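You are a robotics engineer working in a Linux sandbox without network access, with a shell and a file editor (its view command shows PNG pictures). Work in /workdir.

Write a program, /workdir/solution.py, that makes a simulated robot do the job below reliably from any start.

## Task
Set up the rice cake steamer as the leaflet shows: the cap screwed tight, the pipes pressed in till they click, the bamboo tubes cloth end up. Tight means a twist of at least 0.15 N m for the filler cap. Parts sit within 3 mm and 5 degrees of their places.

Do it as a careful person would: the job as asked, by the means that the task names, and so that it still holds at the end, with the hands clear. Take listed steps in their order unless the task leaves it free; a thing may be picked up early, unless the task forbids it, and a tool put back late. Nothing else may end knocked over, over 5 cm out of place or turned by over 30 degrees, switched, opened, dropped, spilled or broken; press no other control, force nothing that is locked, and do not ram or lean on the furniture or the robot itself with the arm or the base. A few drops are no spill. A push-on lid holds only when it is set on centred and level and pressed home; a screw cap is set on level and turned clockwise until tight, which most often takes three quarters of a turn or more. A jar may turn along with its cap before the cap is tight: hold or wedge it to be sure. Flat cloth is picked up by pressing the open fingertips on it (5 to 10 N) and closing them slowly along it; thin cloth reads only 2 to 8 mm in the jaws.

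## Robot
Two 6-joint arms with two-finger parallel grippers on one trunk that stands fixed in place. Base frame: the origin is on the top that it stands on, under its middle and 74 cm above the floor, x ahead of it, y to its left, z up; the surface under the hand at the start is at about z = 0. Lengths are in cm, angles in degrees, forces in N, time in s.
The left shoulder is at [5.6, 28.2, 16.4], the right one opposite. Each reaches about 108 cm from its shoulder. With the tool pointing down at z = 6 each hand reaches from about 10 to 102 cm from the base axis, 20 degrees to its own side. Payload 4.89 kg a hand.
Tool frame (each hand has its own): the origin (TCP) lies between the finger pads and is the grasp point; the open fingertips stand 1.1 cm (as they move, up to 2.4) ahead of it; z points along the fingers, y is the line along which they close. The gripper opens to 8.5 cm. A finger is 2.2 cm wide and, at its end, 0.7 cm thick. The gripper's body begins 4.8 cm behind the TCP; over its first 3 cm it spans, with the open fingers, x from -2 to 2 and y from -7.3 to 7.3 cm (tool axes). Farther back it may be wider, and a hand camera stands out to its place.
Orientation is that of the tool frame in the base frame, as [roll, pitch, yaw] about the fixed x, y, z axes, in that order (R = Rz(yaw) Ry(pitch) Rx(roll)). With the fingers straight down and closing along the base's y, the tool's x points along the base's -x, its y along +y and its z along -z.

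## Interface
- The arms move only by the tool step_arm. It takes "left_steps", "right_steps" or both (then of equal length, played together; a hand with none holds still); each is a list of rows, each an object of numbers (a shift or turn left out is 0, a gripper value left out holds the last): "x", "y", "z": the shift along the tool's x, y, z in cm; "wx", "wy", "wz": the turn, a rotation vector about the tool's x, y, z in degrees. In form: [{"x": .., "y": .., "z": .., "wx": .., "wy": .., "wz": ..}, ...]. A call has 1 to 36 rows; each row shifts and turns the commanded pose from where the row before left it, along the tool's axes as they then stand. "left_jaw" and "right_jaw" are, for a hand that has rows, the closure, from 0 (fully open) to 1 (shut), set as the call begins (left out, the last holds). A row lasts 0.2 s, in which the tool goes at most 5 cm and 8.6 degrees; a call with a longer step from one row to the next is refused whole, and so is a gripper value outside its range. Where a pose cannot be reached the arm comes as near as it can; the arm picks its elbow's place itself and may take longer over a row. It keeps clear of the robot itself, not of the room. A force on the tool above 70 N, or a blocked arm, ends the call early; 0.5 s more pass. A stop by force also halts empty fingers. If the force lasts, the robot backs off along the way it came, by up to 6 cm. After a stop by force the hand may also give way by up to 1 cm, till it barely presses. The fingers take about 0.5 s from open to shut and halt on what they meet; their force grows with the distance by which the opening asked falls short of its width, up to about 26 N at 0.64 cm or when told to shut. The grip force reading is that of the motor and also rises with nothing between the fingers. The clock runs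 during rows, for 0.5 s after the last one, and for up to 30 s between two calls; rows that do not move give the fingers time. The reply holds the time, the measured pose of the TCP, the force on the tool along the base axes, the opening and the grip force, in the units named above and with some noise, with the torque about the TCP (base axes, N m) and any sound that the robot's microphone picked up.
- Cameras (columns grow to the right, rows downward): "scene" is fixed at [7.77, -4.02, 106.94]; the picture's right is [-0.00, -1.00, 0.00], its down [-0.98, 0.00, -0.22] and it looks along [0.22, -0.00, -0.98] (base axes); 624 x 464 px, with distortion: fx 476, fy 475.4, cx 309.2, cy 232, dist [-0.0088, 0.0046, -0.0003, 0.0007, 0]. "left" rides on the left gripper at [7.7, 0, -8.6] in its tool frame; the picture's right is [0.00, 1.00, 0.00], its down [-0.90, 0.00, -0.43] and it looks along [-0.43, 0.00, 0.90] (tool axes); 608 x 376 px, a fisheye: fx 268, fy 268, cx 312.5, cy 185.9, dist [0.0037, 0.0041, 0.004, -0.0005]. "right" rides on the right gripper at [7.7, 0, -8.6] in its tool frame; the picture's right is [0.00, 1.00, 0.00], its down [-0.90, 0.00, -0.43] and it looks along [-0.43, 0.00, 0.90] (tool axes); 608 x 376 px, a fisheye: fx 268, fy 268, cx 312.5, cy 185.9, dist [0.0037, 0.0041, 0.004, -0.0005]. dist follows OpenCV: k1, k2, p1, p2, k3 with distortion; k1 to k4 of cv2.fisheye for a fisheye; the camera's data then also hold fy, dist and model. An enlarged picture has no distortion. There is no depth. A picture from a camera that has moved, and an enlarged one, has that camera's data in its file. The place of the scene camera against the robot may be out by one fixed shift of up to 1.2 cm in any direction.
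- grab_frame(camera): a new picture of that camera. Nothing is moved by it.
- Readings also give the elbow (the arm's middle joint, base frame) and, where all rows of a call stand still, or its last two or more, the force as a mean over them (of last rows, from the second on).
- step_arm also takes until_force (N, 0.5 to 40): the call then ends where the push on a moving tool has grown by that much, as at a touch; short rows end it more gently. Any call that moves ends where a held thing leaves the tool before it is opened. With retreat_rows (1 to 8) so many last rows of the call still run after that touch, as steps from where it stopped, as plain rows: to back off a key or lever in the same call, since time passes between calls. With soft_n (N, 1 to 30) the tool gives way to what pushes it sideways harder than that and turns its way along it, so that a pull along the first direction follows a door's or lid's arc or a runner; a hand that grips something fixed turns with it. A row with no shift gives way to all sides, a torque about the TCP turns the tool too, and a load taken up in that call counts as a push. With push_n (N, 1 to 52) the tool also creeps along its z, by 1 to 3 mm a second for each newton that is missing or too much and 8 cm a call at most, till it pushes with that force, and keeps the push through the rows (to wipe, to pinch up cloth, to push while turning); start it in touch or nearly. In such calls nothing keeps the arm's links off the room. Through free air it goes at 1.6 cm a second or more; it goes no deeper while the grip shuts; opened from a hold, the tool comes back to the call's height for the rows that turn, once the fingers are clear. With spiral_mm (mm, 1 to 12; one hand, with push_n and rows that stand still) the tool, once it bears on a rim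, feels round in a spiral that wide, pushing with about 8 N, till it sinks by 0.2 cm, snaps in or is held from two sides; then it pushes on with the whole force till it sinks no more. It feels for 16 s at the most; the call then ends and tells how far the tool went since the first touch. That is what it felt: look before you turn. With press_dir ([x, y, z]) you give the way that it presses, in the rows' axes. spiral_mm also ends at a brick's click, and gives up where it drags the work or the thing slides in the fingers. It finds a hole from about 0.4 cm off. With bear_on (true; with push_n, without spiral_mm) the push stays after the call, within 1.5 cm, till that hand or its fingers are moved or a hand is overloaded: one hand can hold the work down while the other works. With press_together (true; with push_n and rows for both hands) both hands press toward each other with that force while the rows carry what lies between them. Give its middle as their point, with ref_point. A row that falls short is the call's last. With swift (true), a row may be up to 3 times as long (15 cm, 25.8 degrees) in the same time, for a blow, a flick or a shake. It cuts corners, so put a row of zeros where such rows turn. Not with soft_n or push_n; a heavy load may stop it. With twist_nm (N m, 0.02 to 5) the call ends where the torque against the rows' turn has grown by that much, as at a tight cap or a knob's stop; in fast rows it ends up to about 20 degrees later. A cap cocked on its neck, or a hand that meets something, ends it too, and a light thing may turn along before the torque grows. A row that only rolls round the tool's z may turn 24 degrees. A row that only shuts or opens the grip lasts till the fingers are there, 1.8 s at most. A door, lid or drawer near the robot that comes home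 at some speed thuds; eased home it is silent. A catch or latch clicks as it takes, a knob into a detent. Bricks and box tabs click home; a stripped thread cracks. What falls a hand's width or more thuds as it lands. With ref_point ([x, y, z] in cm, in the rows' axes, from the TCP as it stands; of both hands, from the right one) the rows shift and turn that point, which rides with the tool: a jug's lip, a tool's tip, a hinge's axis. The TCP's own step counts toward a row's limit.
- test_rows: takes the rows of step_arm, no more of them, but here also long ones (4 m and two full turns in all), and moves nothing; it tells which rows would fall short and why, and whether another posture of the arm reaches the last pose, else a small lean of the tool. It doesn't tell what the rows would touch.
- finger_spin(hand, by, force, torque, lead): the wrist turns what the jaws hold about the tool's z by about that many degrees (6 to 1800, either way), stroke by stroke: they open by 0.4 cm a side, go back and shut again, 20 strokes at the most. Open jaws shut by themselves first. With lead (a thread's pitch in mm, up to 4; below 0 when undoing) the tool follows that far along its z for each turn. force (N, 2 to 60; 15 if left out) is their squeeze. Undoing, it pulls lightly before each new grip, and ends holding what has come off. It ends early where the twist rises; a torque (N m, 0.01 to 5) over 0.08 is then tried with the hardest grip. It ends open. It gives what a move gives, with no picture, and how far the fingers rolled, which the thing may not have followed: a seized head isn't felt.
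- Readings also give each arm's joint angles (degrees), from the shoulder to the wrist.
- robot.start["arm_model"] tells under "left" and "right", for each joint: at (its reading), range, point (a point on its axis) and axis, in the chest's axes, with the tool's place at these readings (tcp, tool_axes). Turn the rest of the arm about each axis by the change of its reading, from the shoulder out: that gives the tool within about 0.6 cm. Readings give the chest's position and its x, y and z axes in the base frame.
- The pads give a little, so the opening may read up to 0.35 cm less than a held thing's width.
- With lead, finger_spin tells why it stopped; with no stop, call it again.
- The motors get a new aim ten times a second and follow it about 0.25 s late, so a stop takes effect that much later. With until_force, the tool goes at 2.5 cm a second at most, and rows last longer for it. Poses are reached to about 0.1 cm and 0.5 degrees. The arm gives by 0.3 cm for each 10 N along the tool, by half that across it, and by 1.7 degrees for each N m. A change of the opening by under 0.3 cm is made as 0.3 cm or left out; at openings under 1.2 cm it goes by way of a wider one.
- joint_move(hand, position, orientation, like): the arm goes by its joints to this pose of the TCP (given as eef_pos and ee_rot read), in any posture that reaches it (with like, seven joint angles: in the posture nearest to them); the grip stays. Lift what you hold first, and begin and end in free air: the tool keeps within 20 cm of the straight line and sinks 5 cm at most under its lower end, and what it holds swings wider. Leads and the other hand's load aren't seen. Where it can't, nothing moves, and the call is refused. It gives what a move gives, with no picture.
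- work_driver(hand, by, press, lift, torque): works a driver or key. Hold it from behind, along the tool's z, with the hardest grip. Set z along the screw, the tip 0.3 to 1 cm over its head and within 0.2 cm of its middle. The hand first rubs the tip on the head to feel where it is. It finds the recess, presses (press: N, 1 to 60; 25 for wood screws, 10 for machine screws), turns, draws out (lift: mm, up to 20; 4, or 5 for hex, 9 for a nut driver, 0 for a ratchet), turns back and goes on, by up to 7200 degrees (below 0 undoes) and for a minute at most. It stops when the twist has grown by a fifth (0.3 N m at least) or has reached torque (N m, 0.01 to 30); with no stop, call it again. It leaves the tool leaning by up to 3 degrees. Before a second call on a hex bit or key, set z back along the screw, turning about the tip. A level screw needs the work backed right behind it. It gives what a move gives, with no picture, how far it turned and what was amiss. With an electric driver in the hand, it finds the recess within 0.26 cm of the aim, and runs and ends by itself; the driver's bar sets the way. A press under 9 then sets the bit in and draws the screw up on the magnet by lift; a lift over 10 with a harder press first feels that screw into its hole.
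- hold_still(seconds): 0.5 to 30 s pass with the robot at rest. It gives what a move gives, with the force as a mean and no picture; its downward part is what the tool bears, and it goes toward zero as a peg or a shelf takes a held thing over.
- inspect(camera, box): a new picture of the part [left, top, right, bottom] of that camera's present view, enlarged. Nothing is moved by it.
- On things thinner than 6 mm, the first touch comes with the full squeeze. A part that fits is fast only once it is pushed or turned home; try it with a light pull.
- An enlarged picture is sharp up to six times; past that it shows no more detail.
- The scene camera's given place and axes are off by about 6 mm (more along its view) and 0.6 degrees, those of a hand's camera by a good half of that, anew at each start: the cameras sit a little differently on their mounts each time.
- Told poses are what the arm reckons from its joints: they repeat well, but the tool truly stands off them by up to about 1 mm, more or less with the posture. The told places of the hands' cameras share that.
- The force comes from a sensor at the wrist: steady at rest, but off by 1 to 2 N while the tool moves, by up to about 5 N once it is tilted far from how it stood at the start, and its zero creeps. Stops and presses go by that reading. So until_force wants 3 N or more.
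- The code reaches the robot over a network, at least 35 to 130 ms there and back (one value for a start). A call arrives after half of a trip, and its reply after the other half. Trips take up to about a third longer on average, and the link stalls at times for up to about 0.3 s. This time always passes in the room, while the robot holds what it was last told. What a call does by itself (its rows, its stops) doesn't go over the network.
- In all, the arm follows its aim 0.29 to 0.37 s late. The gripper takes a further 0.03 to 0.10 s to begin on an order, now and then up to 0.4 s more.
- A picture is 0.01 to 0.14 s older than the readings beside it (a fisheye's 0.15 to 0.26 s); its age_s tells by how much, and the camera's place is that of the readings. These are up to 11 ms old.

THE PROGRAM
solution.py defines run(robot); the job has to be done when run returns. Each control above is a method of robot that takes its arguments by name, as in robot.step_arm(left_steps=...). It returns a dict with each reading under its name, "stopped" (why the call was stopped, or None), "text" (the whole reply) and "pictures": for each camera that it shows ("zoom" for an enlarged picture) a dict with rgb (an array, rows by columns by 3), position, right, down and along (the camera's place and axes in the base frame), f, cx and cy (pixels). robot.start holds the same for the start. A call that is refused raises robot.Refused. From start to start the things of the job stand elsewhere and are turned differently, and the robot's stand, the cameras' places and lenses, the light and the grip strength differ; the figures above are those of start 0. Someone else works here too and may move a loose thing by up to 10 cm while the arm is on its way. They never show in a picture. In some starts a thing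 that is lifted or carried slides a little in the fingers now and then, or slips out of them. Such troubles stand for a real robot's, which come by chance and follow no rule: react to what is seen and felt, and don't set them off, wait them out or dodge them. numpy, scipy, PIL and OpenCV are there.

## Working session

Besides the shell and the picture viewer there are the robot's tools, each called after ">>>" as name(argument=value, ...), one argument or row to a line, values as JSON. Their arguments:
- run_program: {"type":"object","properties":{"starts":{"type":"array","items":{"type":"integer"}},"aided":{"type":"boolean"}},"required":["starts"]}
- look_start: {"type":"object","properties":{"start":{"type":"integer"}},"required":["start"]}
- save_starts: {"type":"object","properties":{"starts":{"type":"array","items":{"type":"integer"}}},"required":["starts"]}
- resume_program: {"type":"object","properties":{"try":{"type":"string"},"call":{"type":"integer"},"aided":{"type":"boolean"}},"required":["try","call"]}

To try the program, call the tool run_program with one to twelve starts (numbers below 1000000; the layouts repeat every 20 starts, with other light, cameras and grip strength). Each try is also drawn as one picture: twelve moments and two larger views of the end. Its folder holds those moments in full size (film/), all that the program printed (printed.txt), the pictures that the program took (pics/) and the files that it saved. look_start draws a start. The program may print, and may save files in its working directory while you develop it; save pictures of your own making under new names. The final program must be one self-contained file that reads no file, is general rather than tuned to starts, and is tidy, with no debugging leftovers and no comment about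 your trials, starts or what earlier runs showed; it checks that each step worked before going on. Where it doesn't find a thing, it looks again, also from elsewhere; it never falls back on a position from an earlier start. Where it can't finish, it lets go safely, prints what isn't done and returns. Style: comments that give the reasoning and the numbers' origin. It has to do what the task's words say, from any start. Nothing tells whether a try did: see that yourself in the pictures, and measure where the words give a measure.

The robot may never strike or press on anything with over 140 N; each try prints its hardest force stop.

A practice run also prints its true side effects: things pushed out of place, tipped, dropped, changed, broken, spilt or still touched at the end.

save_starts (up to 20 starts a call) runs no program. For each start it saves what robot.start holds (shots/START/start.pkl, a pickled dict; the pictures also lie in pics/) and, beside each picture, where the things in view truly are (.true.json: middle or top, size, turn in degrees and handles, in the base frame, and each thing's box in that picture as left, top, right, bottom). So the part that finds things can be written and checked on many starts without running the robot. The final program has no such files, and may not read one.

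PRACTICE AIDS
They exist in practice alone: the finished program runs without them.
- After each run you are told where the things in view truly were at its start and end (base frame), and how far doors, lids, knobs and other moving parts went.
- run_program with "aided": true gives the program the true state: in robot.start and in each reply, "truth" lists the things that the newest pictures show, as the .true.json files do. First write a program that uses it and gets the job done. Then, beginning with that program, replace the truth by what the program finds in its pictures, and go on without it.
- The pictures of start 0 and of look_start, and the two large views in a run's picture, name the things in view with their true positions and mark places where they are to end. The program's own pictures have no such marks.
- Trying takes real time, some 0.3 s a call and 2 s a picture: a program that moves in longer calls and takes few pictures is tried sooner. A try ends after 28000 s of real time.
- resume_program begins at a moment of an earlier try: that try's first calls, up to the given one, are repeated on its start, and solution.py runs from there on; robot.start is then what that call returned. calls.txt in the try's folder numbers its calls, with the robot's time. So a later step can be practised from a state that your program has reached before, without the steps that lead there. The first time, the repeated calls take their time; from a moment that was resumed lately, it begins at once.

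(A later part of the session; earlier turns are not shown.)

>>> run_program(
  starts=[1,2,3,5,6,8,9,10],
  aided=true,
)

```text
start 1: the program ran to its end; ended at 210 s after 192 calls; force stops 0; side effects: none; picture: runs/008_start1/film.png
truly, at the start (base frame, cm): tin boiler middle [29.7, -12.4, 5.5], turned -88.0 degrees; bamboo tube middle [32.8, -32.5, 6.4], turned -90.0 degrees; bamboo tube middle [32.9, -41.0, 6.4], turned -90.0 degrees; bamboo tube middle [32.9, -49.5, 6.4], turned -90.0 degrees; filler sieve middle [27.3, 14.5, 2.1], turned -98.0 degrees; steam pipe middle [40.2, 26.2, 3.1], turned -98.0 degrees; steam pipe middle [38.9, 17.8, 3.1], turned -98.0 degrees; steam pipe middle [37.7, 9.4, 3.1], turned -98.0 degrees; filler cap middle [28.8, 24.3, 2.1], turned -98.0 degrees; steamer leaflet middle [60.6, -13.4, 13.3], turned -90.0 degrees; beige parts tray middle [35.0, 18.4, 0.8], turned -98.0 degrees; yellow t-shirt middle [46.0, 48.3, 2.6], its own corners (two of the hem, then the upper outer ends) [[42.5, 50.0, 0.2], [41.1, 48.1, 0.2], [45.9, 39.6, 0.1], [37.3, 58.0, 0.1]], the middle of its top edge [47.0, 53.6, 0.2], 24% lying open; beige peg tray middle [32.9, -41.0, 1.1], turned -90.0 degrees
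truly, at the end (base frame, cm): tin boiler middle [29.7, -12.3, 5.5], turned -88.0 degrees; bamboo tube middle [35.7, -12.1, 16.1], turned -90.0 degrees; bamboo tube middle [26.5, -7.2, 16.1], turned -90.0 degrees; bamboo tube middle [26.9, -17.5, 16.1], turned -90.0 degrees; steam pipe middle [35.7, -12.1, 11.2], turned -101.0 degrees; steam pipe middle [26.5, -7.2, 11.2], turned -99.0 degrees; steam pipe middle [26.9, -17.6, 11.2], turned -99.0 degrees; filler cap middle [29.7, -12.3, 12.2], turned 81.0 degrees; beige parts tray middle [35.0, 18.4, 0.8], turned -98.0 degrees; beige peg tray middle [32.9, -41.0, 1.1], turned -90.0 degrees; yellow t-shirt middle [46.0, 48.3, 2.6], its own corners (two of the hem, then the upper outer ends) [[42.5, 50.0, 0.2], [41.1, 48.1, 0.2], [45.9, 39.6, 0.1], [37.3, 58.0, 0.1]], the middle of its top edge [47.0, 53.6, 0.2], 24% lying open; steamer leaflet middle [60.6, -13.4, 13.3], turned -90.0 degrees
99.0 1.68 44.9
  held in 102.3 steam pipe [-0.04 -0.04 -1.54] 0 -99.0 1.68 44.9
  !! push 104.0 ['heard: snap'] [26.52 -7.18 12.74] 1.68
  held push 104.0 steam pipe [-0.02 -0.02 -1.54] 0 -99.0 1.68 44.4
  new left it 108.3 steam pipe [26.5 -7.2 11.2] 0 -99.0
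steam pipe
  held grip 116.2 steam pipe [ 0.01  0.   -1.53] 0 -99.0 1.68 45.4
  held lift 118.7 steam pipe [ 0.   -0.01 -1.6 ] 0 -98.0 1.68 45.0
  held carry 121.3 steam pipe [-0.07  0.02 -1.55] 0 -99.0 1.68 44.8
  held carry 122.4 steam pipe [-0.03 -0.04 -1.54] 0 -99.0 1.68 44.7
  held over 124.0 steam pipe [-0.01 -0.05 -1.53] 0 -99.0 1.68 45.0
  held in 125.9 steam pipe [-0.04  0.01 -1.55] 0 -99.0 1.68 44.9
  !! push 127.6 ['heard: snap'] [ 26.92 -17.58  12.74] 1.68
  held push 127.6 steam pipe [-0.02 -0.02 -1.54] 0 -99.0 1.68 44.8
  new left it 131.9 steam pipe [ 26.9 -17.6  11.2] 0 -99.0
bamboo tube
  held grip 142.6 bamboo tube [ 0.03 -0.03 -4.61] 0 -90.0 3.24 44.8
  held lift 145.4 bamboo tube [ 0.13 -0.02 -4.62] 0 -90.0 3.24 44.8
  held carry 147.6 bamboo tube [ 0.08  0.02 -4.64] 0 -90.0 3.24 44.2
  held carry 148.8 bamboo tube [ 0.09  0.   -4.64] 0 -90.0 3.24 44.7
  held over 150.1 bamboo tube [ 0.05 -0.02 -4.6 ] 0 -90.0 3.24 44.2
  held in 153.5 bamboo tube [ 0.03 -0.02 -4.65] 0 -90.0 3.24 45.2
  held push 155.2 bamboo tube [ 0.03 -0.03 -4.65] 0 -90.0 3.24 44.3
  new left it 159.1 bamboo tube [ 35.7 -12.1  16.1] 0 -90.0
bamboo tube
  held grip 167.3 bamboo tube [ 0.11  0.07 -4.63] 0 -90.0 3.24 44.0
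  held lift 170.1 bamboo tube [ 0.14  0.08 -4.6 ] 0 -90.0 3.24 44.4
  held carry 172.8 bamboo tube [ 0.14 -0.04 -4.66] 0 -90.0 3.24 44.6
  held carry 174.0 bamboo tube [ 0.12 -0.04 -4.67] 0 -90.0 3.24 45.0
  held over 175.4 bamboo tube [ 0.08  0.08 -4.63] 0 -90.0 3.24 44.9
  held in 178.7 bamboo tube [ 0.11  0.03 -4.66] 0 -90.0 3.24 44.8
  held push 180.4 bamboo tube [ 0.11  0.02 -4.66] 0 -90.0 3.24 44.4
  new left it 184.3 bamboo tube [26.5 -7.2 16.1] 0 -90.0
bamboo tube
  held grip 193.2 bamboo tube [ 0.06  0.01 -4.65] 0 -90.0 3.24 44.9
  held lift 196.0 bamboo tube [ 0.13  0.03 -4.62] 0 -90.0 3.24 44.8
  held carry 198.8 bamboo tube [ 0.13 -0.07 -4.64] 0 -90.0 3.24 44.9
  held carry 200.0 bamboo tube [ 0.13 -0.03 -4.59] 0 -90.0 3.24 44.3
  held over 201.3 bamboo tube [ 0.09  0.05 -4.61] 0 -90.0 3.24 44.8
  held in 204.6 bamboo tube [ 0.03 -0.04 -4.67] 1 -90.0 3.24 44.8
  held push 206.3 bamboo tube [ 0.03  0.06 -4.67] 1 -90.0 3.24 44.9
  new left it 210.2 bamboo tube [ 26.9 -17.5  16.1] 0 -90.0

start 2: the program ran to its end; ended at 223 s after 192 calls; force stops 0; side effects: none; picture: runs/008_start2/film.png
truly, at the start (base frame, cm): tin boiler middle [36.2, 1.9, 5.5], turned -93.0 degrees; bamboo tube middle [35.2, -20.3, 6.4], turned -84.0 degrees; bamboo tube middle [36.1, -28.7, 6.4], turned -84.0 degrees; bamboo tube middle [37.1, -37.2, 6.4], turned -84.0 degrees; filler sieve middle [32.2, 30.4, 2.1], turned -100.0 degrees; steam pipe middle [45.4, 41.8, 3.1], turned -100.0 degrees; steam pipe middle [43.9, 33.5, 3.1], turned -100.0 degrees; steam pipe middle [42.5, 25.1, 3.1], turned -100.0 degrees; filler cap middle [33.9, 40.3, 2.1], turned -100.0 degrees; steamer leaflet middle [65.6, 1.6, 13.3], turned -90.0 degrees; yellow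 t-shirt middle [51.0, 63.3, 2.6], its own corners (two of the hem, then the upper outer ends) [[47.5, 65.0, 0.2], [46.1, 63.1, 0.2], [50.9, 54.6, 0.1], [42.3, 73.0, 0.1]], the middle of its top edge [52.0, 68.6, 0.2], 24% lying open; beige parts tray middle [40.0, 34.2, 0.8], turned -100.0 degrees; beige peg tray middle [36.1, -28.7, 1.1], turned -84.0 degrees
truly, at the end (base frame, cm): tin boiler middle [36.2, 1.8, 5.5], turned -94.0 degrees; bamboo tube middle [42.1, 1.4, 16.1], turned -83.0 degrees; bamboo tube middle [33.6, 7.2, 16.1], turned -83.0 degrees; bamboo tube middle [32.8, -3.1, 16.1], turned -83.0 degrees; steam pipe middle [42.2, 1.4, 11.2], turned -100.0 degrees; steam pipe middle [33.6, 7.2, 11.2], turned -100.0 degrees; steam pipe middle [32.9, -3.2, 11.2], turned -100.0 degrees; filler cap middle [36.2, 1.8, 12.2], turned 80.0 degrees; beige parts tray middle [40.0, 34.1, 0.8], turned -100.0 degrees; steamer leaflet middle [65.6, 1.6, 13.3], turned -90.0 degrees; beige peg tray middle [36.1, -28.7, 1.1], turned -84.0 degrees
100.0 1.66 30.9
  held in 108.2 steam pipe [ 0.1   0.03 -1.46] 0 -100.0 1.66 30.7
  !! push 109.9 ['heard: snap'] [33.48  7.16 12.65] 1.66
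  held push 109.9 steam pipe [ 0.12  0.04 -1.45] 0 -100.0 1.66 31.1
  new left it 114.8 steam pipe [33.6  7.2 11.2] 0 -100.0
steam pipe
  held grip 123.3 steam pipe [-0.02 -0.03 -1.5 ] 0 -100.0 1.66 30.8
  held lift 125.9 steam pipe [ 0.02  0.02 -1.54] 0 -100.0 1.66 30.3
  held carry 128.5 steam pipe [-0.02  0.04 -1.54] 0 -100.0 1.66 30.6
  held carry 129.7 steam pipe [ 0.    0.04 -1.58] 0 -100.0 1.66 30.6
  held over 131.3 steam pipe [ 0.01 -0.01 -1.48] 0 -100.0 1.66 30.5
  held in 133.2 steam pipe [-0.01  0.02 -1.52] 0 -100.0 1.66 30.9
  !! push 134.9 ['heard: snap'] [32.91 -3.2  12.7 ] 1.66
  held push 134.9 steam pipe [-0.01  0.   -1.5 ] 0 -100.0 1.66 30.7
  new left it 139.8 steam pipe [32.9 -3.2 11.2] 0 -100.0
bamboo tube
  held grip 150.5 bamboo tube [-0.01 -0.05 -4.64] 0 -84.0 3.18 30.7
  held lift 153.3 bamboo tube [-0.07  0.03 -4.62] 0 -84.0 3.18 30.4
  held carry 155.5 bamboo tube [ 0.01  0.02 -4.69] 0 -83.0 3.18 31.0
  held carry 156.7 bamboo tube [-0.07  0.02 -4.68] 0 -83.0 3.18 30.5
  held over 158.1 bamboo tube [ 0.01  0.01 -4.63] 0 -83.0 3.18 31.5
  held in 161.4 bamboo tube [ 0.01  0.02 -4.66] 0 -83.0 3.18 31.3
  held push 163.2 bamboo tube [ 0.    0.02 -4.66] 0 -83.0 3.18 31.0
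  new left it 167.7 bamboo tube [42.1  1.4 16.1] 0 -83.0
bamboo tube
  held grip 176.2 bamboo tube [-0.04 -0.06 -4.68] 0 -83.0 3.18 30.9
  held lift 179.0 bamboo tube [-0.03 -0.02 -4.71] 0 -83.0 3.18 30.8
  held carry 182.7 bamboo tube [ 0.04  0.02 -4.64] 0 -83.0 3.18 31.2
  held carry 183.9 bamboo tube [-0.01  0.   -4.63] 0 -83.0 3.18 30.4
  held over 185.3 bamboo tube [ 0.   -0.04 -4.68] 0 -83.0 3.18 31.0
  held in 188.6 bamboo tube [ 0.01 -0.02 -4.71] 0 -83.0 3.18 31.0
  held push 190.3 bamboo tube [ 0.01 -0.02 -4.7 ] 0 -83.0 3.18 30.4
  new left it 195.4 bamboo tube [33.6  7.2 16.1] 0 -83.0
bamboo tube
  held grip 204.8 bamboo tube [-0.08 -0.02 -4.63] 0 -83.0 3.18 30.8
  held lift 207.6 bamboo tube [-0.09  0.   -4.58] 0 -83.0 3.18 30.8
  held carry 210.4 bamboo tube [-0.08 -0.06 -4.62] 0 -83.0 3.18 30.8
  held carry 211.6 bamboo tube [-0.07 -0.04 -4.6 ] 0 -83.0 3.18 30.9
  held over 213.0 bamboo tube [-0.05  0.   -4.6 ] 0 -83.0 3.18 30.4
  held in 216.3 bamboo tube [-0.02 -0.05 -4.61] 0 -83.0 3.18 31.2
  held push 218.0 bamboo tube [-0.02 -0.05 -4.61] 0 -83.0 3.18 31.3
  new left it 222.5 bamboo tube [32.8 -3.1 16.1] 0 -83.0

start 3: the program ran to its end; ended at 214 s after 192 calls; force stops 0; side effects: none; picture: runs/008_start3/film.png
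truly, at the start (base frame, cm): tin boiler middle [32.5, -8.0, 5.5], turned -86.0 degrees; bamboo tube middle [32.5, -29.8, 6.4], turned -88.0 degrees; bamboo tube middle [32.8, -38.3, 6.4], turned -88.0 degrees; bamboo tube middle [33.1, -46.8, 6.4], turned -88.0 degrees; filler sieve middle [26.6, 20.3, 2.1], turned -103.0 degrees; steam pipe middle [40.4, 30.9, 3.1], turned -103.0 degrees; steam pipe middle [38.4, 22.6, 3.1], turned -103.0 degrees; steam pipe middle [36.5, 14.4, 3.1], turned -103.0 degrees; filler cap middle [28.9, 30.0, 2.1], turned -103.0 degrees; steamer leaflet middle [60.7, -9.5, 13.3], turned -90.0 degrees; yellow t-shirt middle [46.0, 53.3, 2.6], its own corners (two of the hem, then the upper outer ends) [[42.5, 55.0, 0.2], [41.1, 53.1, 0.2], [45.9, 44.6, 0.1], [37.3, 63.0, 0.1]], the middle of its top edge [47.0, 58.6, 0.2], 24% lying open
truly, at the end (base frame, cm): tin boiler middle [32.5, -8.1, 5.5], turned -86.0 degrees; bamboo tube middle [38.5, -7.7, 16.1], turned -88.0 degrees; bamboo tube middle [29.1, -3.0, 16.1], turned -88.0 degrees; bamboo tube middle [29.9, -13.5, 16.1], turned -88.0 degrees; steam pipe middle [38.5, -7.6, 11.2], turned -103.0 degrees; steam pipe middle [29.1, -3.1, 11.2], turned -103.0 degrees; steam pipe middle [29.9, -13.5, 11.2], turned -103.0 degrees; filler cap middle [32.5, -8.1, 12.2], turned 78.0 degrees; beige parts tray middle [34.5, 23.5, 0.8], turned -103.0 degrees; steamer leaflet middle [60.7, -9.5, 13.3], turned -90.0 degrees; beige peg tray middle [32.8, -38.3, 1.1], turned -88.0 degrees; yellow t-shirt middle [46.0, 53.3, 2.6], its own corners (two of the hem, then the upper outer ends) [[42.5, 55.0, 0.2], [41.1, 53.1, 0.2], [45.9, 44.6, 0.1], [37.3, 63.0, 0.1]], the middle of its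 top edge [47.0, 58.6, 0.2], 24% lying open
8 43.0
  held in 104.5 steam pipe [ 0.04 -0.04 -1.52] 0 -103.0 1.68 42.1
  !! push 106.1 ['heard: snap'] [29.13 -3.07 12.71] 1.68
  held push 106.1 steam pipe [-0.03 -0.03 -1.51] 0 -103.0 1.68 43.0
  new left it 110.9 steam pipe [29.1 -3.1 11.2] 0 -103.0
steam pipe
  held grip 118.9 steam pipe [-0.07  0.03 -1.49] 0 -103.0 1.68 43.1
  held lift 121.5 steam pipe [-0.01 -0.05 -1.56] 1 -103.0 1.68 42.5
  held carry 124.0 steam pipe [-0.06 -0.06 -1.52] 1 -103.0 1.68 42.8
  held carry 125.2 steam pipe [-0.1   0.02 -1.53] 1 -103.0 1.68 42.6
  held over 126.8 steam pipe [-0.11 -0.03 -1.54] 1 -103.0 1.68 42.8
  held in 128.7 steam pipe [-0.04 -0.04 -1.53] 1 -103.0 1.68 43.0
  !! push 130.4 ['heard: snap'] [ 29.93 -13.44  12.68] 1.68
  held push 130.4 steam pipe [-0.03 -0.06 -1.48] 0 -103.0 1.68 43.1
  new left it 134.7 steam pipe [ 29.9 -13.5  11.2] 0 -103.0
bamboo tube
  held grip 145.3 bamboo tube [ 0.07  0.01 -4.62] 0 -88.0 3.23 42.4
  held lift 148.1 bamboo tube [ 0.05  0.06 -4.62] 0 -88.0 3.23 42.4
  held carry 150.3 bamboo tube [ 0.07 -0.02 -4.58] 0 -88.0 3.23 42.5
  held carry 151.4 bamboo tube [ 0.02 -0.06 -4.59] 0 -88.0 3.23 42.4
  held over 152.9 bamboo tube [ 0.09 -0.05 -4.62] 0 -88.0 3.23 42.6
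  held in 156.3 bamboo tube [ 0.09 -0.05 -4.63] 1 -88.0 3.23 42.7
  held push 157.9 bamboo tube [ 0.06 -0.03 -4.63] 1 -88.0 3.23 42.2
  new left it 162.2 bamboo tube [38.5 -7.7 16.1] 0 -88.0
bamboo tube
  held grip 170.7 bamboo tube [ 0.03  0.03 -4.6 ] 0 -88.0 3.23 42.7
  held lift 173.4 bamboo tube [ 0.02  0.03 -4.63] 0 -88.0 3.23 42.5
  held carry 176.2 bamboo tube [-0.01 -0.02 -4.56] 0 -88.0 3.23 42.8
  held carry 177.4 bamboo tube [ 0.02  0.01 -4.55] 0 -88.0 3.23 42.4
  held over 178.7 bamboo tube [-0.03 -0.02 -4.63] 1 -88.0 3.23 42.4
  held in 182.1 bamboo tube [-0.08 -0.05 -4.62] 1 -88.0 3.23 42.5
  held push 183.7 bamboo tube [-0.07 -0.07 -4.62] 1 -88.0 3.23 42.4
  new left it 187.6 bamboo tube [29.1 -3.  16.1] 0 -88.0
bamboo tube
  held grip 196.7 bamboo tube [ 0.01  0.01 -4.6 ] 0 -88.0 3.23 42.8
  held lift 199.4 bamboo tube [-0.05  0.06 -4.59] 0 -88.0 3.23 42.3
  held carry 202.2 bamboo tube [-0.06  0.03 -4.63] 0 -88.0 3.23 42.7
  held carry 203.4 bamboo tube [-0.02 -0.07 -4.6 ] 0 -88.0 3.23 42.8
  held over 204.7 bamboo tube [-0.01  0.03 -4.61] 0 -88.0 3.23 42.9
  held in 208.1 bamboo tube [-0.02  0.01 -4.6 ] 0 -88.0 3.23 42.3
  held push 209.8 bamboo tube [-0.02  0.   -4.6 ] 0 -88.0 3.23 43.1
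  new left it 213.7 bamboo tube [ 29.9 -13.5  16.1] 0 -88.0

start 5: the program ran to its end; ended at 222 s after 192 calls; force stops 0; side effects: none; picture: runs/008_start5/film.png
truly, at the start (base frame, cm): tin boiler middle [35.7, 2.3, 5.5], turned -88.0 degrees; bamboo tube middle [35.1, -21.2, 6.4], turned -84.0 degrees; bamboo tube middle [36.0, -29.6, 6.4], turned -84.0 degrees; bamboo tube middle [36.9, -38.1, 6.4], turned -84.0 degrees; filler sieve middle [31.0, 31.2, 2.1], turned -98.0 degrees; steam pipe middle [43.7, 43.0, 3.1], turned -98.0 degrees; steam pipe middle [42.6, 34.6, 3.1], turned -98.0 degrees; steam pipe middle [41.4, 26.2, 3.1], turned -98.0 degrees; filler cap middle [32.4, 41.1, 2.1], turned -98.0 degrees; yellow t-shirt middle [51.0, 63.3, 2.6], its own corners (two of the hem, then the upper outer ends) [[47.5, 65.0, 0.2], [46.1, 63.1, 0.2], [50.9, 54.6, 0.1], [42.3, 73.0, 0.1]], the middle of its top edge [52.0, 68.6, 0.2], 24% lying open; beige parts tray middle [38.6, 35.2, 0.8], turned -98.0 degrees; steamer leaflet middle [65.6, 1.6, 13.3], turned -90.0 degrees
truly, at the end (base frame, cm): tin boiler middle [35.7, 2.3, 5.5], turned -88.0 degrees; bamboo tube middle [41.7, 2.4, 16.1], turned -84.0 degrees; bamboo tube middle [32.6, 7.4, 16.1], turned -84.0 degrees; bamboo tube middle [32.9, -3.0, 16.1], turned -84.0 degrees; steam pipe middle [41.7, 2.5, 11.2], turned -98.0 degrees; steam pipe middle [32.5, 7.4, 11.2], turned -100.0 degrees; steam pipe middle [32.9, -3.0, 11.2], turned -98.0 degrees; filler cap middle [35.7, 2.3, 12.2], turned 81.0 degrees; beige parts tray middle [38.6, 35.2, 0.8], turned -98.0 degrees; steamer leaflet middle [65.6, 1.6, 13.3], turned -90.0 degrees; beige peg tray middle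 [36.0, -29.6, 1.1], turned -84.0 degrees
.73] 0 -100.0 1.68 27.7
  held in 109.4 steam pipe [-0.03  0.   -1.68] 0 -100.0 1.68 27.6
  !! push 111.1 ['heard: snap'] [32.61  7.39 12.86] 1.68
  held push 111.1 steam pipe [-0.11  0.01 -1.66] 0 -100.0 1.68 27.8
  new left it 116.0 steam pipe [32.5  7.4 11.2] 0 -100.0
steam pipe
  held grip 124.7 steam pipe [ 0.05  0.02 -1.55] 0 -98.0 1.68 27.5
  held lift 127.3 steam pipe [ 0.03 -0.01 -1.56] 1 -99.0 1.68 27.6
  held carry 129.9 steam pipe [ 0.03 -0.01 -1.59] 0 -98.0 1.68 27.5
  held carry 131.1 steam pipe [ 0.06 -0.02 -1.59] 0 -99.0 1.68 28.1
  held over 132.8 steam pipe [-0.03 -0.03 -1.55] 0 -98.0 1.68 27.4
  held in 134.7 steam pipe [ 0.   -0.02 -1.57] 0 -98.0 1.68 27.5
  !! push 136.4 ['heard: snap'] [32.89 -3.   12.73] 1.68
  held push 136.4 steam pipe [ 0.01  0.   -1.53] 0 -98.0 1.68 27.7
  new left it 141.3 steam pipe [32.9 -3.  11.2] 0 -98.0
bamboo tube
  held grip 151.8 bamboo tube [-0.04 -0.01 -4.62] 0 -84.0 3.21 27.9
  held lift 154.6 bamboo tube [-0.04  0.   -4.53] 0 -84.0 3.21 27.6
  held carry 157.0 bamboo tube [-0.06 -0.05 -4.53] 0 -84.0 3.21 27.5
  held carry 158.2 bamboo tube [ 0.03 -0.02 -4.55] 0 -84.0 3.21 27.7
  held over 159.6 bamboo tube [-0.01  0.01 -4.6 ] 0 -84.0 3.21 28.0
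  held in 163.0 bamboo tube [ 0.03  0.03 -4.58] 0 -84.0 3.21 27.9
  held push 164.7 bamboo tube [ 0.02  0.03 -4.58] 0 -84.0 3.21 27.8
  new left it 168.8 bamboo tube [41.7  2.4 16.1] 0 -84.0
bamboo tube
  held grip 177.8 bamboo tube [-0.05  0.02 -4.63] 0 -84.0 3.21 27.5
  held lift 180.6 bamboo tube [ 0.06 -0.01 -4.59] 0 -84.0 3.21 27.7
  held carry 183.6 bamboo tube [ 0.06 -0.01 -4.62] 0 -83.0 3.21 27.3
  held carry 184.8 bamboo tube [ 0.02  0.04 -4.59] 0 -84.0 3.21 27.7
  held over 186.2 bamboo tube [ 0.1  -0.03 -4.58] 0 -84.0 3.21 27.9
  held in 189.5 bamboo tube [ 0.04  0.01 -4.63] 0 -84.0 3.21 27.4
  held push 191.2 bamboo tube [ 0.04  0.   -4.63] 0 -84.0 3.21 27.3
  new left it 195.3 bamboo tube [32.6  7.4 16.1] 0 -84.0
bamboo tube
  held grip 204.6 bamboo tube [ 0.04 -0.02 -4.67] 0 -84.0 3.21 27.7
  held lift 207.4 bamboo tube [ 0.07 -0.02 -4.7 ] 0 -84.0 3.21 28.1
  held carry 210.2 bamboo tube [ 0.04 -0.04 -4.63] 0 -84.0 3.21 27.7
  held carry 211.5 bamboo tube [ 0.01  0.02 -4.64] 0 -84.0 3.21 27.6
  held over 212.9 bamboo tube [ 0.13  0.02 -4.64] 0 -84.0 3.21 27.6
  held in 216.2 bamboo tube [ 0.1  -0.02 -4.66] 0 -84.0 3.21 27.3
  held push 218.0 bamboo tube [ 0.09 -0.02 -4.66] 0 -84.0 3.21 27.8
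  new left it 222.1 bamboo tube [32.9 -3.  16.1] 0 -84.0

start 6: the program ran to its end; ended at 180 s after 192 calls; force stops 0; side effects: none; picture: runs/008_start6/film.png
truly, at the start (base frame, cm): tin boiler middle [31.9, -8.4, 5.5], turned -95.0 degrees; bamboo tube middle [32.0, -29.2, 6.4], turned -90.0 degrees; bamboo tube middle [32.0, -37.7, 6.4], turned -90.0 degrees; bamboo tube middle [32.0, -46.2, 6.4], turned -90.0 degrees; filler sieve middle [26.0, 19.7, 2.1], turned -102.0 degrees; steam pipe middle [39.6, 30.5, 3.1], turned -102.0 degrees; steam pipe middle [37.8, 22.2, 3.1], turned -102.0 degrees; steam pipe middle [36.0, 13.9, 3.1], turned -102.0 degrees; filler cap middle [28.1, 29.4, 2.1], turned -102.0 degrees; steamer leaflet middle [60.6, -8.4, 13.3], turned -90.0 degrees; beige parts tray middle [33.9, 23.1, 0.8], turned -102.0 degrees; beige peg tray middle [32.0, -37.7, 1.1], turned -90.0 degrees; yellow t-shirt middle [46.0, 53.3, 2.6], its own corners (two of the hem, then the upper outer ends) [[42.5, 55.0, 0.2], [41.1, 53.1, 0.2], [45.9, 44.6, 0.1], [37.3, 63.0, 0.1]], the middle of its top edge [47.0, 58.6, 0.2], 24% lying open
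truly, at the end (base frame, cm): tin boiler middle [31.7, -10.5, 5.5], turned -95.0 degrees; bamboo tube middle [37.8, -24.8, 2.4], turned 168.0 degrees; bamboo tube middle [17.3, -25.7, 2.3], turned 35.0 degrees; bamboo tube middle [15.8, -15.9, 1.5], turned -152.0 degrees; steam pipe middle [37.8, 22.2, 3.1], turned -102.0 degrees; steam pipe middle [36.0, 13.9, 3.1], turned -102.0 degrees; filler cap middle [31.7, -10.5, 12.2], turned 82.0 degrees; beige peg tray middle [32.0, -37.7, 1.1], turned -90.0 degrees; steamer leaflet middle [60.6, -8.4, 13.3], turned -90.0 degrees; beige parts tray middle [33.9, 23.1, 0.8], turned -102.0 degrees
 hand out of reach, approached as far as the arm can: row 5 (row 5: the arm would meet the other arm; short by 2.1 cm and 0.0 degrees)'] [ 30.59 -22.12  28.37] 3.24
  held carry 149.6 bamboo tube [-0.09  0.12 -4.67] 2 -91.0 3.24 36.6
  !! carry 150.6 ['right hand out of reach, approached as far as the arm can: row 1 (row 1: the arm would meet the other arm; short by 3.4 cm and 0.0 degrees)'] [ 30.59 -22.08  28.37] 3.24
  held carry 150.6 bamboo tube [-0.09  0.18 -4.67] 2 -91.0 3.24 35.9
  !! over 151.6 ['right hand out of reach, approached as far as the arm can: row 1 (row 1: the arm would meet the other arm; short by 1.9 cm and 0.0 degrees)'] [ 30.59 -22.08  28.37] 3.24
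  held over 151.6 bamboo tube [-0.09  0.18 -4.67] 2 -91.0 3.24 35.6
  held in 152.9 bamboo tube [-0.04  0.21 -4.66] 2 -91.0 3.24 36.0
  held push 154.6 bamboo tube [-0.05  0.11 -4.71] 2 -91.0 3.24 36.2
  !! left it 158.1 ['right hand out of reach, approached as far as the arm can: row 1 (row 1: the arm would meet the other arm; short by 3.7 cm and 1.0 degrees)'] [ 30.32 -19.87  28.07] 5.28
  new left it 158.1 bamboo tube [ 17.6 -25.5   2.3] 94 30.0
bamboo tube
  held grip 166.5 bamboo tube [ 0.02  0.05 -4.56] 0 -90.0 3.24 35.6
  held lift 169.3 bamboo tube [-0.03  0.09 -4.59] 1 -90.0 3.24 35.8
  !! carry 171.6 ['right hand out of reach, approached as far as the arm can: row 7 (row 7: the arm would meet the other arm; short by 1.3 cm and 0.0 degrees)'] [ 28.89 -20.84  27.96] 3.24
  held carry 171.6 bamboo tube [ 0.01  0.14 -4.56] 2 -90.0 3.24 35.9
  !! carry 172.6 ['right hand out of reach, approached as far as the arm can: row 1 (row 1: the arm would meet the other arm; short by 2.7 cm and 1.0 degrees)'] [ 28.9  -20.84  27.97] 3.24
  held carry 172.6 bamboo tube [ 0.    0.14 -4.57] 2 -90.0 3.24 36.1
  !! over 173.6 ['right hand out of reach, approached as far as the arm can: row 1 (row 1: the arm would meet the other arm; short by 1.4 cm and 1.0 degrees)'] [ 28.9  -20.79  27.97] 3.24
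  held over 173.6 bamboo tube [ 0.    0.19 -4.57] 2 -90.0 3.24 35.9
  held in 174.9 bamboo tube [-0.01  0.15 -4.51] 2 -89.0 3.24 35.8
  held push 176.6 bamboo tube [-0.04  0.21 -4.51] 3 -89.0 3.24 36.1
  !! left it 180.2 ['right hand out of reach, approached as far as the arm can: row 1 (row 1: the arm would meet the other arm; short by 3.1 cm and 4.0 degrees)'] [ 28.55 -18.48  27.55] 5.12
  new left it 180.2 bamboo tube [ 17.3 -25.7   2.3] 94 35.0
  new left it 180.2 bamboo tube [ 15.8 -15.9   1.5] 90 -152.0

start 8: the program ran to its end; ended at 210 s after 192 calls; force stops 0; side effects: none; picture: runs/008_start8/film.png
truly, at the start (base frame, cm): tin boiler middle [33.8, -8.0, 5.5], turned -85.0 degrees; bamboo tube middle [36.8, -30.9, 6.4], turned -87.0 degrees; bamboo tube middle [37.3, -39.4, 6.4], turned -87.0 degrees; bamboo tube middle [37.8, -47.9, 6.4], turned -87.0 degrees; filler sieve middle [30.4, 20.7, 2.1], turned -102.0 degrees; steam pipe middle [44.1, 31.5, 3.1], turned -102.0 degrees; steam pipe middle [42.3, 23.2, 3.1], turned -102.0 degrees; steam pipe middle [40.5, 14.9, 3.1], turned -102.0 degrees; filler cap middle [32.6, 30.4, 2.1], turned -102.0 degrees; steamer leaflet middle [65.6, -8.4, 13.3], turned -90.0 degrees; beige parts tray middle [38.3, 24.1, 0.8], turned -102.0 degrees; yellow t-shirt middle [51.0, 53.3, 2.6], its own corners (two of the hem, then the upper outer ends) [[47.5, 55.0, 0.2], [46.1, 53.1, 0.2], [50.9, 44.6, 0.1], [42.3, 63.0, 0.1]], the middle of its top edge [52.0, 58.6, 0.2], 24% lying open
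truly, at the end (base frame, cm): tin boiler middle [33.8, -8.0, 5.5], turned -84.0 degrees; bamboo tube middle [39.8, -7.4, 16.1], turned -87.0 degrees; bamboo tube middle [30.2, -3.1, 16.1], turned -87.0 degrees; bamboo tube middle [31.3, -13.4, 16.1], turned -87.0 degrees; steam pipe middle [39.8, -7.4, 11.2], turned -102.0 degrees; steam pipe middle [30.3, -3.1, 11.2], turned -103.0 degrees; steam pipe middle [31.3, -13.4, 11.2], turned -102.0 degrees; filler cap middle [33.8, -8.0, 12.2], turned 79.0 degrees; beige parts tray middle [38.3, 24.1, 0.8], turned -102.0 degrees; beige peg tray middle [37.3, -39.4, 1.1], turned -87.0 degrees; steamer leaflet middle [65.6, -8.4, 13.3], turned -90.0 degrees; yellow t-shirt middle [51.0, 53.3, 2.6], its own corners (two of the hem, then the upper outer ends) [[47.5, 55.0, 0.2], [46.1, 53.1, 0.2], [50.9, 44.6, 0.1], [42.3, 63.0, 0.1]], the middle of its top edge [52.0, 58.6, 0.2], 24% lying open
7 25.5
  held in 102.2 steam pipe [-0.08  0.04 -1.67] 0 -103.0 1.67 26.2
  !! push 103.9 ['heard: snap'] [30.36 -3.12 12.8 ] 1.67
  held push 103.9 steam pipe [-0.06  0.02 -1.6 ] 0 -103.0 1.67 25.5
  new left it 108.8 steam pipe [30.3 -3.1 11.2] 0 -103.0
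steam pipe
  held grip 117.2 steam pipe [-0.04  0.03 -1.49] 0 -102.0 1.67 25.8
  held lift 119.8 steam pipe [-0.04  0.03 -1.5 ] 0 -102.0 1.67 26.1
  held carry 122.3 steam pipe [-0.05  0.03 -1.51] 0 -102.0 1.67 25.5
  held carry 123.4 steam pipe [-0.06  0.01 -1.51] 0 -102.0 1.67 26.0
  held over 124.9 steam pipe [-0.03  0.02 -1.55] 0 -102.0 1.67 26.0
  held in 126.8 steam pipe [-0.06  0.06 -1.51] 0 -102.0 1.67 26.0
  !! push 128.5 ['heard: snap'] [ 31.35 -13.46  12.71] 1.67
  held push 128.5 steam pipe [-0.05  0.06 -1.51] 0 -102.0 1.67 25.5
  new left it 132.7 steam pipe [ 31.3 -13.4  11.2] 0 -102.0
bamboo tube
  held grip 143.0 bamboo tube [ 0.02 -0.01 -4.63] 0 -87.0 3.24 25.3
  held lift 145.7 bamboo tube [-0.04 -0.01 -4.57] 1 -87.0 3.24 26.2
  held carry 147.8 bamboo tube [ 0.02 -0.01 -4.64] 0 -87.0 3.24 25.3
  held carry 148.9 bamboo tube [ 0.02 -0.03 -4.63] 1 -87.0 3.24 25.8
  held over 150.2 bamboo tube [-0.01 -0.05 -4.57] 0 -87.0 3.24 26.0
  held in 153.5 bamboo tube [-0.04 -0.08 -4.64] 0 -87.0 3.24 26.2
  held push 155.2 bamboo tube [-0.04 -0.08 -4.64] 0 -87.0 3.24 26.1
  new left it 159.0 bamboo tube [39.8 -7.4 16.1] 0 -87.0
bamboo tube
  held grip 167.2 bamboo tube [ 0.04 -0.05 -4.65] 0 -87.0 3.24 25.8
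  held lift 169.9 bamboo tube [-0.06  0.01 -4.63] 1 -87.0 3.24 25.7
  held carry 172.9 bamboo tube [ 0.   -0.04 -4.63] 0 -87.0 3.24 25.8
  held carry 174.0 bamboo tube [-0.01 -0.03 -4.64] 0 -87.0 3.24 26.0
  held over 175.3 bamboo tube [-0.07  0.03 -4.6 ] 0 -87.0 3.24 25.6
  held in 178.6 bamboo tube [ 0.    0.   -4.64] 0 -87.0 3.24 25.4
  held push 180.2 bamboo tube [-0.06  0.05 -4.64] 0 -87.0 3.24 25.5
  new left it 184.1 bamboo tube [30.2 -3.1 16.1] 0 -87.0
bamboo tube
  held grip 193.3 bamboo tube [-0.08  0.09 -4.56] 0 -87.0 3.24 25.8
  held lift 196.1 bamboo tube [-0.11  0.06 -4.54] 1 -87.0 3.24 26.3
  held carry 198.8 bamboo tube [-0.08 -0.02 -4.6 ] 1 -87.0 3.24 25.7
  held carry 199.9 bamboo tube [-0.08 -0.04 -4.61] 0 -87.0 3.24 26.0
  held over 201.2 bamboo tube [-0.1   0.05 -4.62] 1 -87.0 3.24 25.5
  held in 204.5 bamboo tube [-0.14  0.04 -4.6 ] 0 -87.0 3.24 25.3
  held push 206.2 bamboo tube [-0.11  0.03 -4.59] 0 -87.0 3.24 25.7
  new left it 210.0 bamboo tube [ 31.3 -13.4  16.1] 0 -87.0

start 9: the program ran to its end; ended at 214 s after 192 calls; force stops 0; side effects: none; picture: runs/008_start9/film.png
truly, at the start (base frame, cm): tin boiler middle [31.1, -12.7, 5.5], turned -93.0 degrees; bamboo tube middle [31.5, -35.4, 6.4], turned -90.0 degrees; bamboo tube middle [31.5, -43.9, 6.4], turned -90.0 degrees; bamboo tube middle [31.4, -52.4, 6.4], turned -90.0 degrees; filler sieve middle [25.4, 15.2, 2.1], turned -101.0 degrees; steam pipe middle [38.8, 26.4, 3.1], turned -101.0 degrees; steam pipe middle [37.1, 18.0, 3.1], turned -101.0 degrees; steam pipe middle [35.5, 9.7, 3.1], turned -101.0 degrees; filler cap middle [27.3, 25.1, 2.1], turned -101.0 degrees; steamer leaflet middle [60.6, -13.4, 13.3], turned -90.0 degrees; beige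 parts tray middle [33.2, 18.8, 0.8], turned -101.0 degrees; yellow t-shirt middle [46.0, 48.3, 2.6], its own corners (two of the hem, then the upper outer ends) [[42.5, 50.0, 0.2], [41.1, 48.1, 0.2], [45.9, 39.6, 0.1], [37.3, 58.0, 0.1]], the middle of its top edge [47.0, 53.6, 0.2], 24% lying open; beige peg tray middle [31.5, -43.9, 1.1], turned -90.0 degrees
truly, at the end (base frame, cm): tin boiler middle [31.1, -12.7, 5.5], turned -93.0 degrees; bamboo tube middle [37.1, -13.0, 16.1], turned -90.0 degrees; bamboo tube middle [28.5, -7.4, 16.1], turned -90.0 degrees; bamboo tube middle [27.8, -17.7, 16.1], turned -90.0 degrees; steam pipe middle [37.1, -13.0, 11.2], turned -101.0 degrees; steam pipe middle [28.4, -7.4, 11.2], turned -101.0 degrees; steam pipe middle [27.9, -17.7, 11.2], turned -101.0 degrees; filler cap middle [31.1, -12.7, 12.2], turned 79.0 degrees; beige parts tray middle [33.2, 18.8, 0.8], turned -101.0 degrees; yellow t-shirt middle [46.0, 48.3, 2.6], its own corners (two of the hem, then the upper outer ends) [[42.5, 50.0, 0.2], [41.1, 48.1, 0.2], [45.9, 39.6, 0.1], [37.3, 58.0, 0.1]], the middle of its top edge [47.0, 53.6, 0.2], 24% lying open; steamer leaflet middle [60.6, -13.4, 13.3], turned -90.0 degrees; beige peg tray middle [31.5, -43.9, 1.1], turned -90.0 degrees
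8.9
  held in 104.1 steam pipe [ 0.05 -0.05 -1.54] 0 -101.0 1.68 28.8
  !! push 105.8 ['heard: snap'] [28.33 -7.36 12.62] 1.68
  held push 105.8 steam pipe [ 0.07 -0.04 -1.42] 0 -101.0 1.68 29.1
  new left it 110.8 steam pipe [28.4 -7.4 11.2] 0 -101.0
steam pipe
  held grip 119.0 steam pipe [ 0.04  0.06 -1.45] 0 -101.0 1.68 29.0
  held lift 121.6 steam pipe [ 0.11 -0.02 -1.52] 0 -101.0 1.68 29.3
  held carry 124.1 steam pipe [ 0.08 -0.01 -1.45] 0 -101.0 1.68 28.8
  held carry 125.3 steam pipe [ 0.05  0.01 -1.54] 0 -101.0 1.68 28.6
  held over 126.8 steam pipe [ 0.14 -0.04 -1.44] 0 -101.0 1.68 28.8
  held in 128.4 steam pipe [ 0.06 -0.02 -1.46] 0 -101.0 1.68 28.4
  !! push 130.1 ['heard: snap'] [ 27.8  -17.75  12.64] 1.68
  held push 130.1 steam pipe [ 0.1   0.05 -1.44] 0 -101.0 1.68 29.3
  new left it 134.5 steam pipe [ 27.9 -17.7  11.2] 0 -101.0
bamboo tube
  held grip 145.3 bamboo tube [ 0.05 -0.03 -4.58] 0 -90.0 3.25 29.3
  held lift 148.1 bamboo tube [-0.02 -0.03 -4.6 ] 0 -90.0 3.25 28.6
  held carry 150.2 bamboo tube [-0.04  0.02 -4.56] 0 -90.0 3.25 28.7
  held carry 151.4 bamboo tube [-0.03  0.03 -4.61] 0 -90.0 3.25 28.7
  held over 152.8 bamboo tube [ 0.06  0.06 -4.58] 0 -90.0 3.25 28.6
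  held in 156.1 bamboo tube [ 0.01 -0.03 -4.6 ] 0 -90.0 3.25 28.9
  held push 157.8 bamboo tube [ 0.04 -0.03 -4.6 ] 0 -90.0 3.25 28.7
  new left it 162.2 bamboo tube [ 37.1 -13.   16.1] 0 -90.0
bamboo tube
  held grip 170.5 bamboo tube [-0.01 -0.03 -4.64] 0 -90.0 3.25 28.6
  held lift 173.2 bamboo tube [-0.08 -0.03 -4.66] 1 -90.0 3.25 28.6
  held carry 176.2 bamboo tube [-0.03 -0.02 -4.67] 1 -90.0 3.25 29.1
  held carry 177.3 bamboo tube [-0.01 -0.06 -4.6 ] 1 -90.0 3.25 29.2
  held over 178.7 bamboo tube [ 0.    0.04 -4.62] 0 -90.0 3.25 29.0
  held in 182.0 bamboo tube [ 0.05  0.05 -4.67] 0 -90.0 3.25 28.7
  held push 183.7 bamboo tube [ 0.05  0.05 -4.67] 0 -90.0 3.25 28.6
  new left it 187.7 bamboo tube [28.5 -7.4 16.1] 0 -90.0
bamboo tube
  held grip 196.9 bamboo tube [ 0.07  0.   -4.61] 0 -90.0 3.25 28.7
  held lift 199.6 bamboo tube [ 0.06 -0.01 -4.62] 0 -90.0 3.25 28.2
  held carry 202.4 bamboo tube [ 0.08 -0.01 -4.61] 0 -90.0 3.25 28.6
  held carry 203.5 bamboo tube [ 0.07  0.04 -4.61] 0 -90.0 3.25 29.1
  held over 204.9 bamboo tube [ 0.04  0.09 -4.62] 0 -90.0 3.25 28.9
  held in 208.2 bamboo tube [ 0.1   0.04 -4.64] 0 -90.0 3.25 28.6
  held push 209.9 bamboo tube [ 0.09  0.03 -4.64] 0 -90.0 3.25 28.7
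  new left it 213.9 bamboo tube [ 27.8 -17.7  16.1] 0 -90.0

start 10: the program ran to its end; ended at 212 s after 192 calls; force stops 0; side effects: none; picture: runs/008_start10/film.png
truly, at the start (base frame, cm): tin boiler middle [31.1, -13.9, 5.5], turned -95.0 degrees; bamboo tube middle [30.6, -36.1, 6.4], turned -83.0 degrees; bamboo tube middle [31.8, -44.5, 6.4], turned -83.0 degrees; bamboo tube middle [32.9, -52.9, 6.4], turned -83.0 degrees; filler sieve middle [27.3, 13.5, 2.1], turned -97.0 degrees; steam pipe middle [39.8, 25.7, 3.1], turned -97.0 degrees; steam pipe middle [38.8, 17.2, 3.1], turned -97.0 degrees; steam pipe middle [37.8, 8.8, 3.1], turned -97.0 degrees; filler cap middle [28.4, 23.5, 2.1], turned -97.0 degrees; steamer leaflet middle [60.6, -13.4, 13.3], turned -90.0 degrees; beige parts tray middle [34.8, 17.7, 0.8], turned -97.0 degrees; yellow t-shirt middle [46.0, 48.3, 2.6], its own corners (two of the hem, then the upper outer ends) [[42.5, 50.0, 0.2], [41.1, 48.1, 0.2], [45.9, 39.6, 0.1], [37.3, 58.0, 0.1]], the middle of its top edge [47.0, 53.6, 0.2], 24% lying open; beige peg tray middle [31.8, -44.5, 1.1], turned -83.0 degrees
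truly, at the end (base frame, cm): tin boiler middle [31.1, -13.9, 5.5], turned -95.0 degrees; bamboo tube middle [37.1, -14.4, 16.1], turned -82.0 degrees; bamboo tube middle [28.6, -8.5, 16.1], turned -80.0 degrees; bamboo tube middle [27.7, -18.8, 16.1], turned -66.0 degrees; steam pipe middle [37.1, -14.4, 11.2], turned -101.0 degrees; steam pipe middle [28.6, -8.4, 11.2], turned -97.0 degrees; steam pipe middle [27.6, -18.8, 11.2], turned -97.0 degrees; filler cap middle [31.1, -13.9, 12.2], turned 81.0 degrees; beige parts tray middle [34.8, 17.7, 0.8], turned -97.0 degrees; yellow t-shirt middle [46.0, 48.3, 2.6], its own corners (two of the hem, then the upper outer ends) [[42.5, 50.0, 0.2], [41.1, 48.1, 0.2], [45.9, 39.6, 0.1], [37.3, 58.0, 0.1]], the middle of its top edge [47.0, 53.6, 0.2], 24% lying open; beige peg tray middle [31.8, -44.5, 1.1], turned -83.0 degrees; steamer leaflet middle [60.6, -13.4, 13.3], turned -90.0 degrees
97.0 1.68 37.3
  held in 103.4 steam pipe [ 0.06  0.07 -1.53] 0 -97.0 1.68 36.9
  !! push 105.1 ['heard: snap'] [28.54 -8.47 12.71] 1.68
  held push 105.1 steam pipe [ 0.06  0.07 -1.51] 0 -97.0 1.68 35.7
  new left it 109.6 steam pipe [28.6 -8.4 11.2] 0 -97.0
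steam pipe
  held grip 117.7 steam pipe [ 0.01  0.01 -1.54] 0 -97.0 1.68 36.7
  held lift 120.3 steam pipe [ 0.05  0.07 -1.53] 0 -97.0 1.68 36.5
  held carry 122.8 steam pipe [ 0.03  0.08 -1.59] 0 -97.0 1.68 36.7
  held carry 123.9 steam pipe [ 0.02  0.03 -1.54] 0 -97.0 1.68 36.9
  held over 125.5 steam pipe [ 0.04 -0.03 -1.55] 0 -97.0 1.68 36.4
  held in 127.0 steam pipe [ 0.06  0.03 -1.6 ] 0 -97.0 1.68 36.5
  !! push 128.7 ['heard: snap'] [ 27.62 -18.83  12.68] 1.68
  held push 128.7 steam pipe [-0.02  0.03 -1.48] 0 -97.0 1.68 37.0
  new left it 133.4 steam pipe [ 27.6 -18.8  11.2] 0 -97.0
bamboo tube
  held grip 144.2 bamboo tube [-0.02 -0.1  -4.58] 0 -82.0 3.19 36.8
  held lift 146.9 bamboo tube [-0.02  0.   -4.57] 0 -82.0 3.19 36.7
  held carry 149.0 bamboo tube [ 0.03 -0.03 -4.53] 0 -82.0 3.19 36.8
  held carry 150.2 bamboo tube [ 0.04 -0.03 -4.51] 0 -82.0 3.19 36.9
  held over 151.5 bamboo tube [-0.02 -0.01 -4.54] 1 -82.0 3.19 36.4
  held in 154.8 bamboo tube [-0.02 -0.03 -4.57] 1 -82.0 3.19 36.4
  held push 156.5 bamboo tube [-0.03 -0.04 -4.57] 1 -82.0 3.19 36.0
  new left it 160.4 bamboo tube [ 37.1 -14.4  16.1] 0 -82.0
bamboo tube
  held grip 168.6 bamboo tube [-0.05 -0.09 -4.57] 0 -82.0 3.19 36.6
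  held lift 171.3 bamboo tube [ 0.   -0.09 -4.57] 0 -82.0 3.19 36.8
  held carry 174.3 bamboo tube [ 0.09  0.02 -4.51] 0 -80.0 3.17 36.1
  held carry 175.4 bamboo tube [ 0.05 -0.06 -4.61] 0 -80.0 3.17 36.3
  held over 176.8 bamboo tube [ 0.04 -0.04 -4.54] 0 -80.0 3.17 35.8
  held in 180.1 bamboo tube [ 0.07 -0.02 -4.56] 0 -80.0 3.17 35.2
  held push 181.8 bamboo tube [ 0.06 -0.04 -4.56] 0 -80.0 3.17 35.8
  new left it 185.7 bamboo tube [28.6 -8.5 16.1] 0 -80.0
bamboo tube
  held grip 195.3 bamboo tube [ 0.04 -0.03 -4.64] 0 -82.0 3.19 37.3
  held lift 198.0 bamboo tube [-0.02  0.02 -4.65] 0 -82.0 3.19 36.6
  held carry 200.8 bamboo tube [ 0.01  0.   -4.67] 2 -66.0 3.05 36.3
  held carry 201.9 bamboo tube [ 0.   -0.08 -4.62] 1 -66.0 3.05 37.0
  held over 203.2 bamboo tube [ 0.   -0.07 -4.69] 2 -65.0 3.05 36.1
  held in 206.5 bamboo tube [-0.07 -0.07 -4.69] 1 -66.0 3.05 37.3
  held push 208.2 bamboo tube [-0.02  0.01 -4.69] 1 -66.0 3.05 36.8
  new left it 212.1 bamboo tube [ 27.7 -18.8  16.1] 0 -66.0
```

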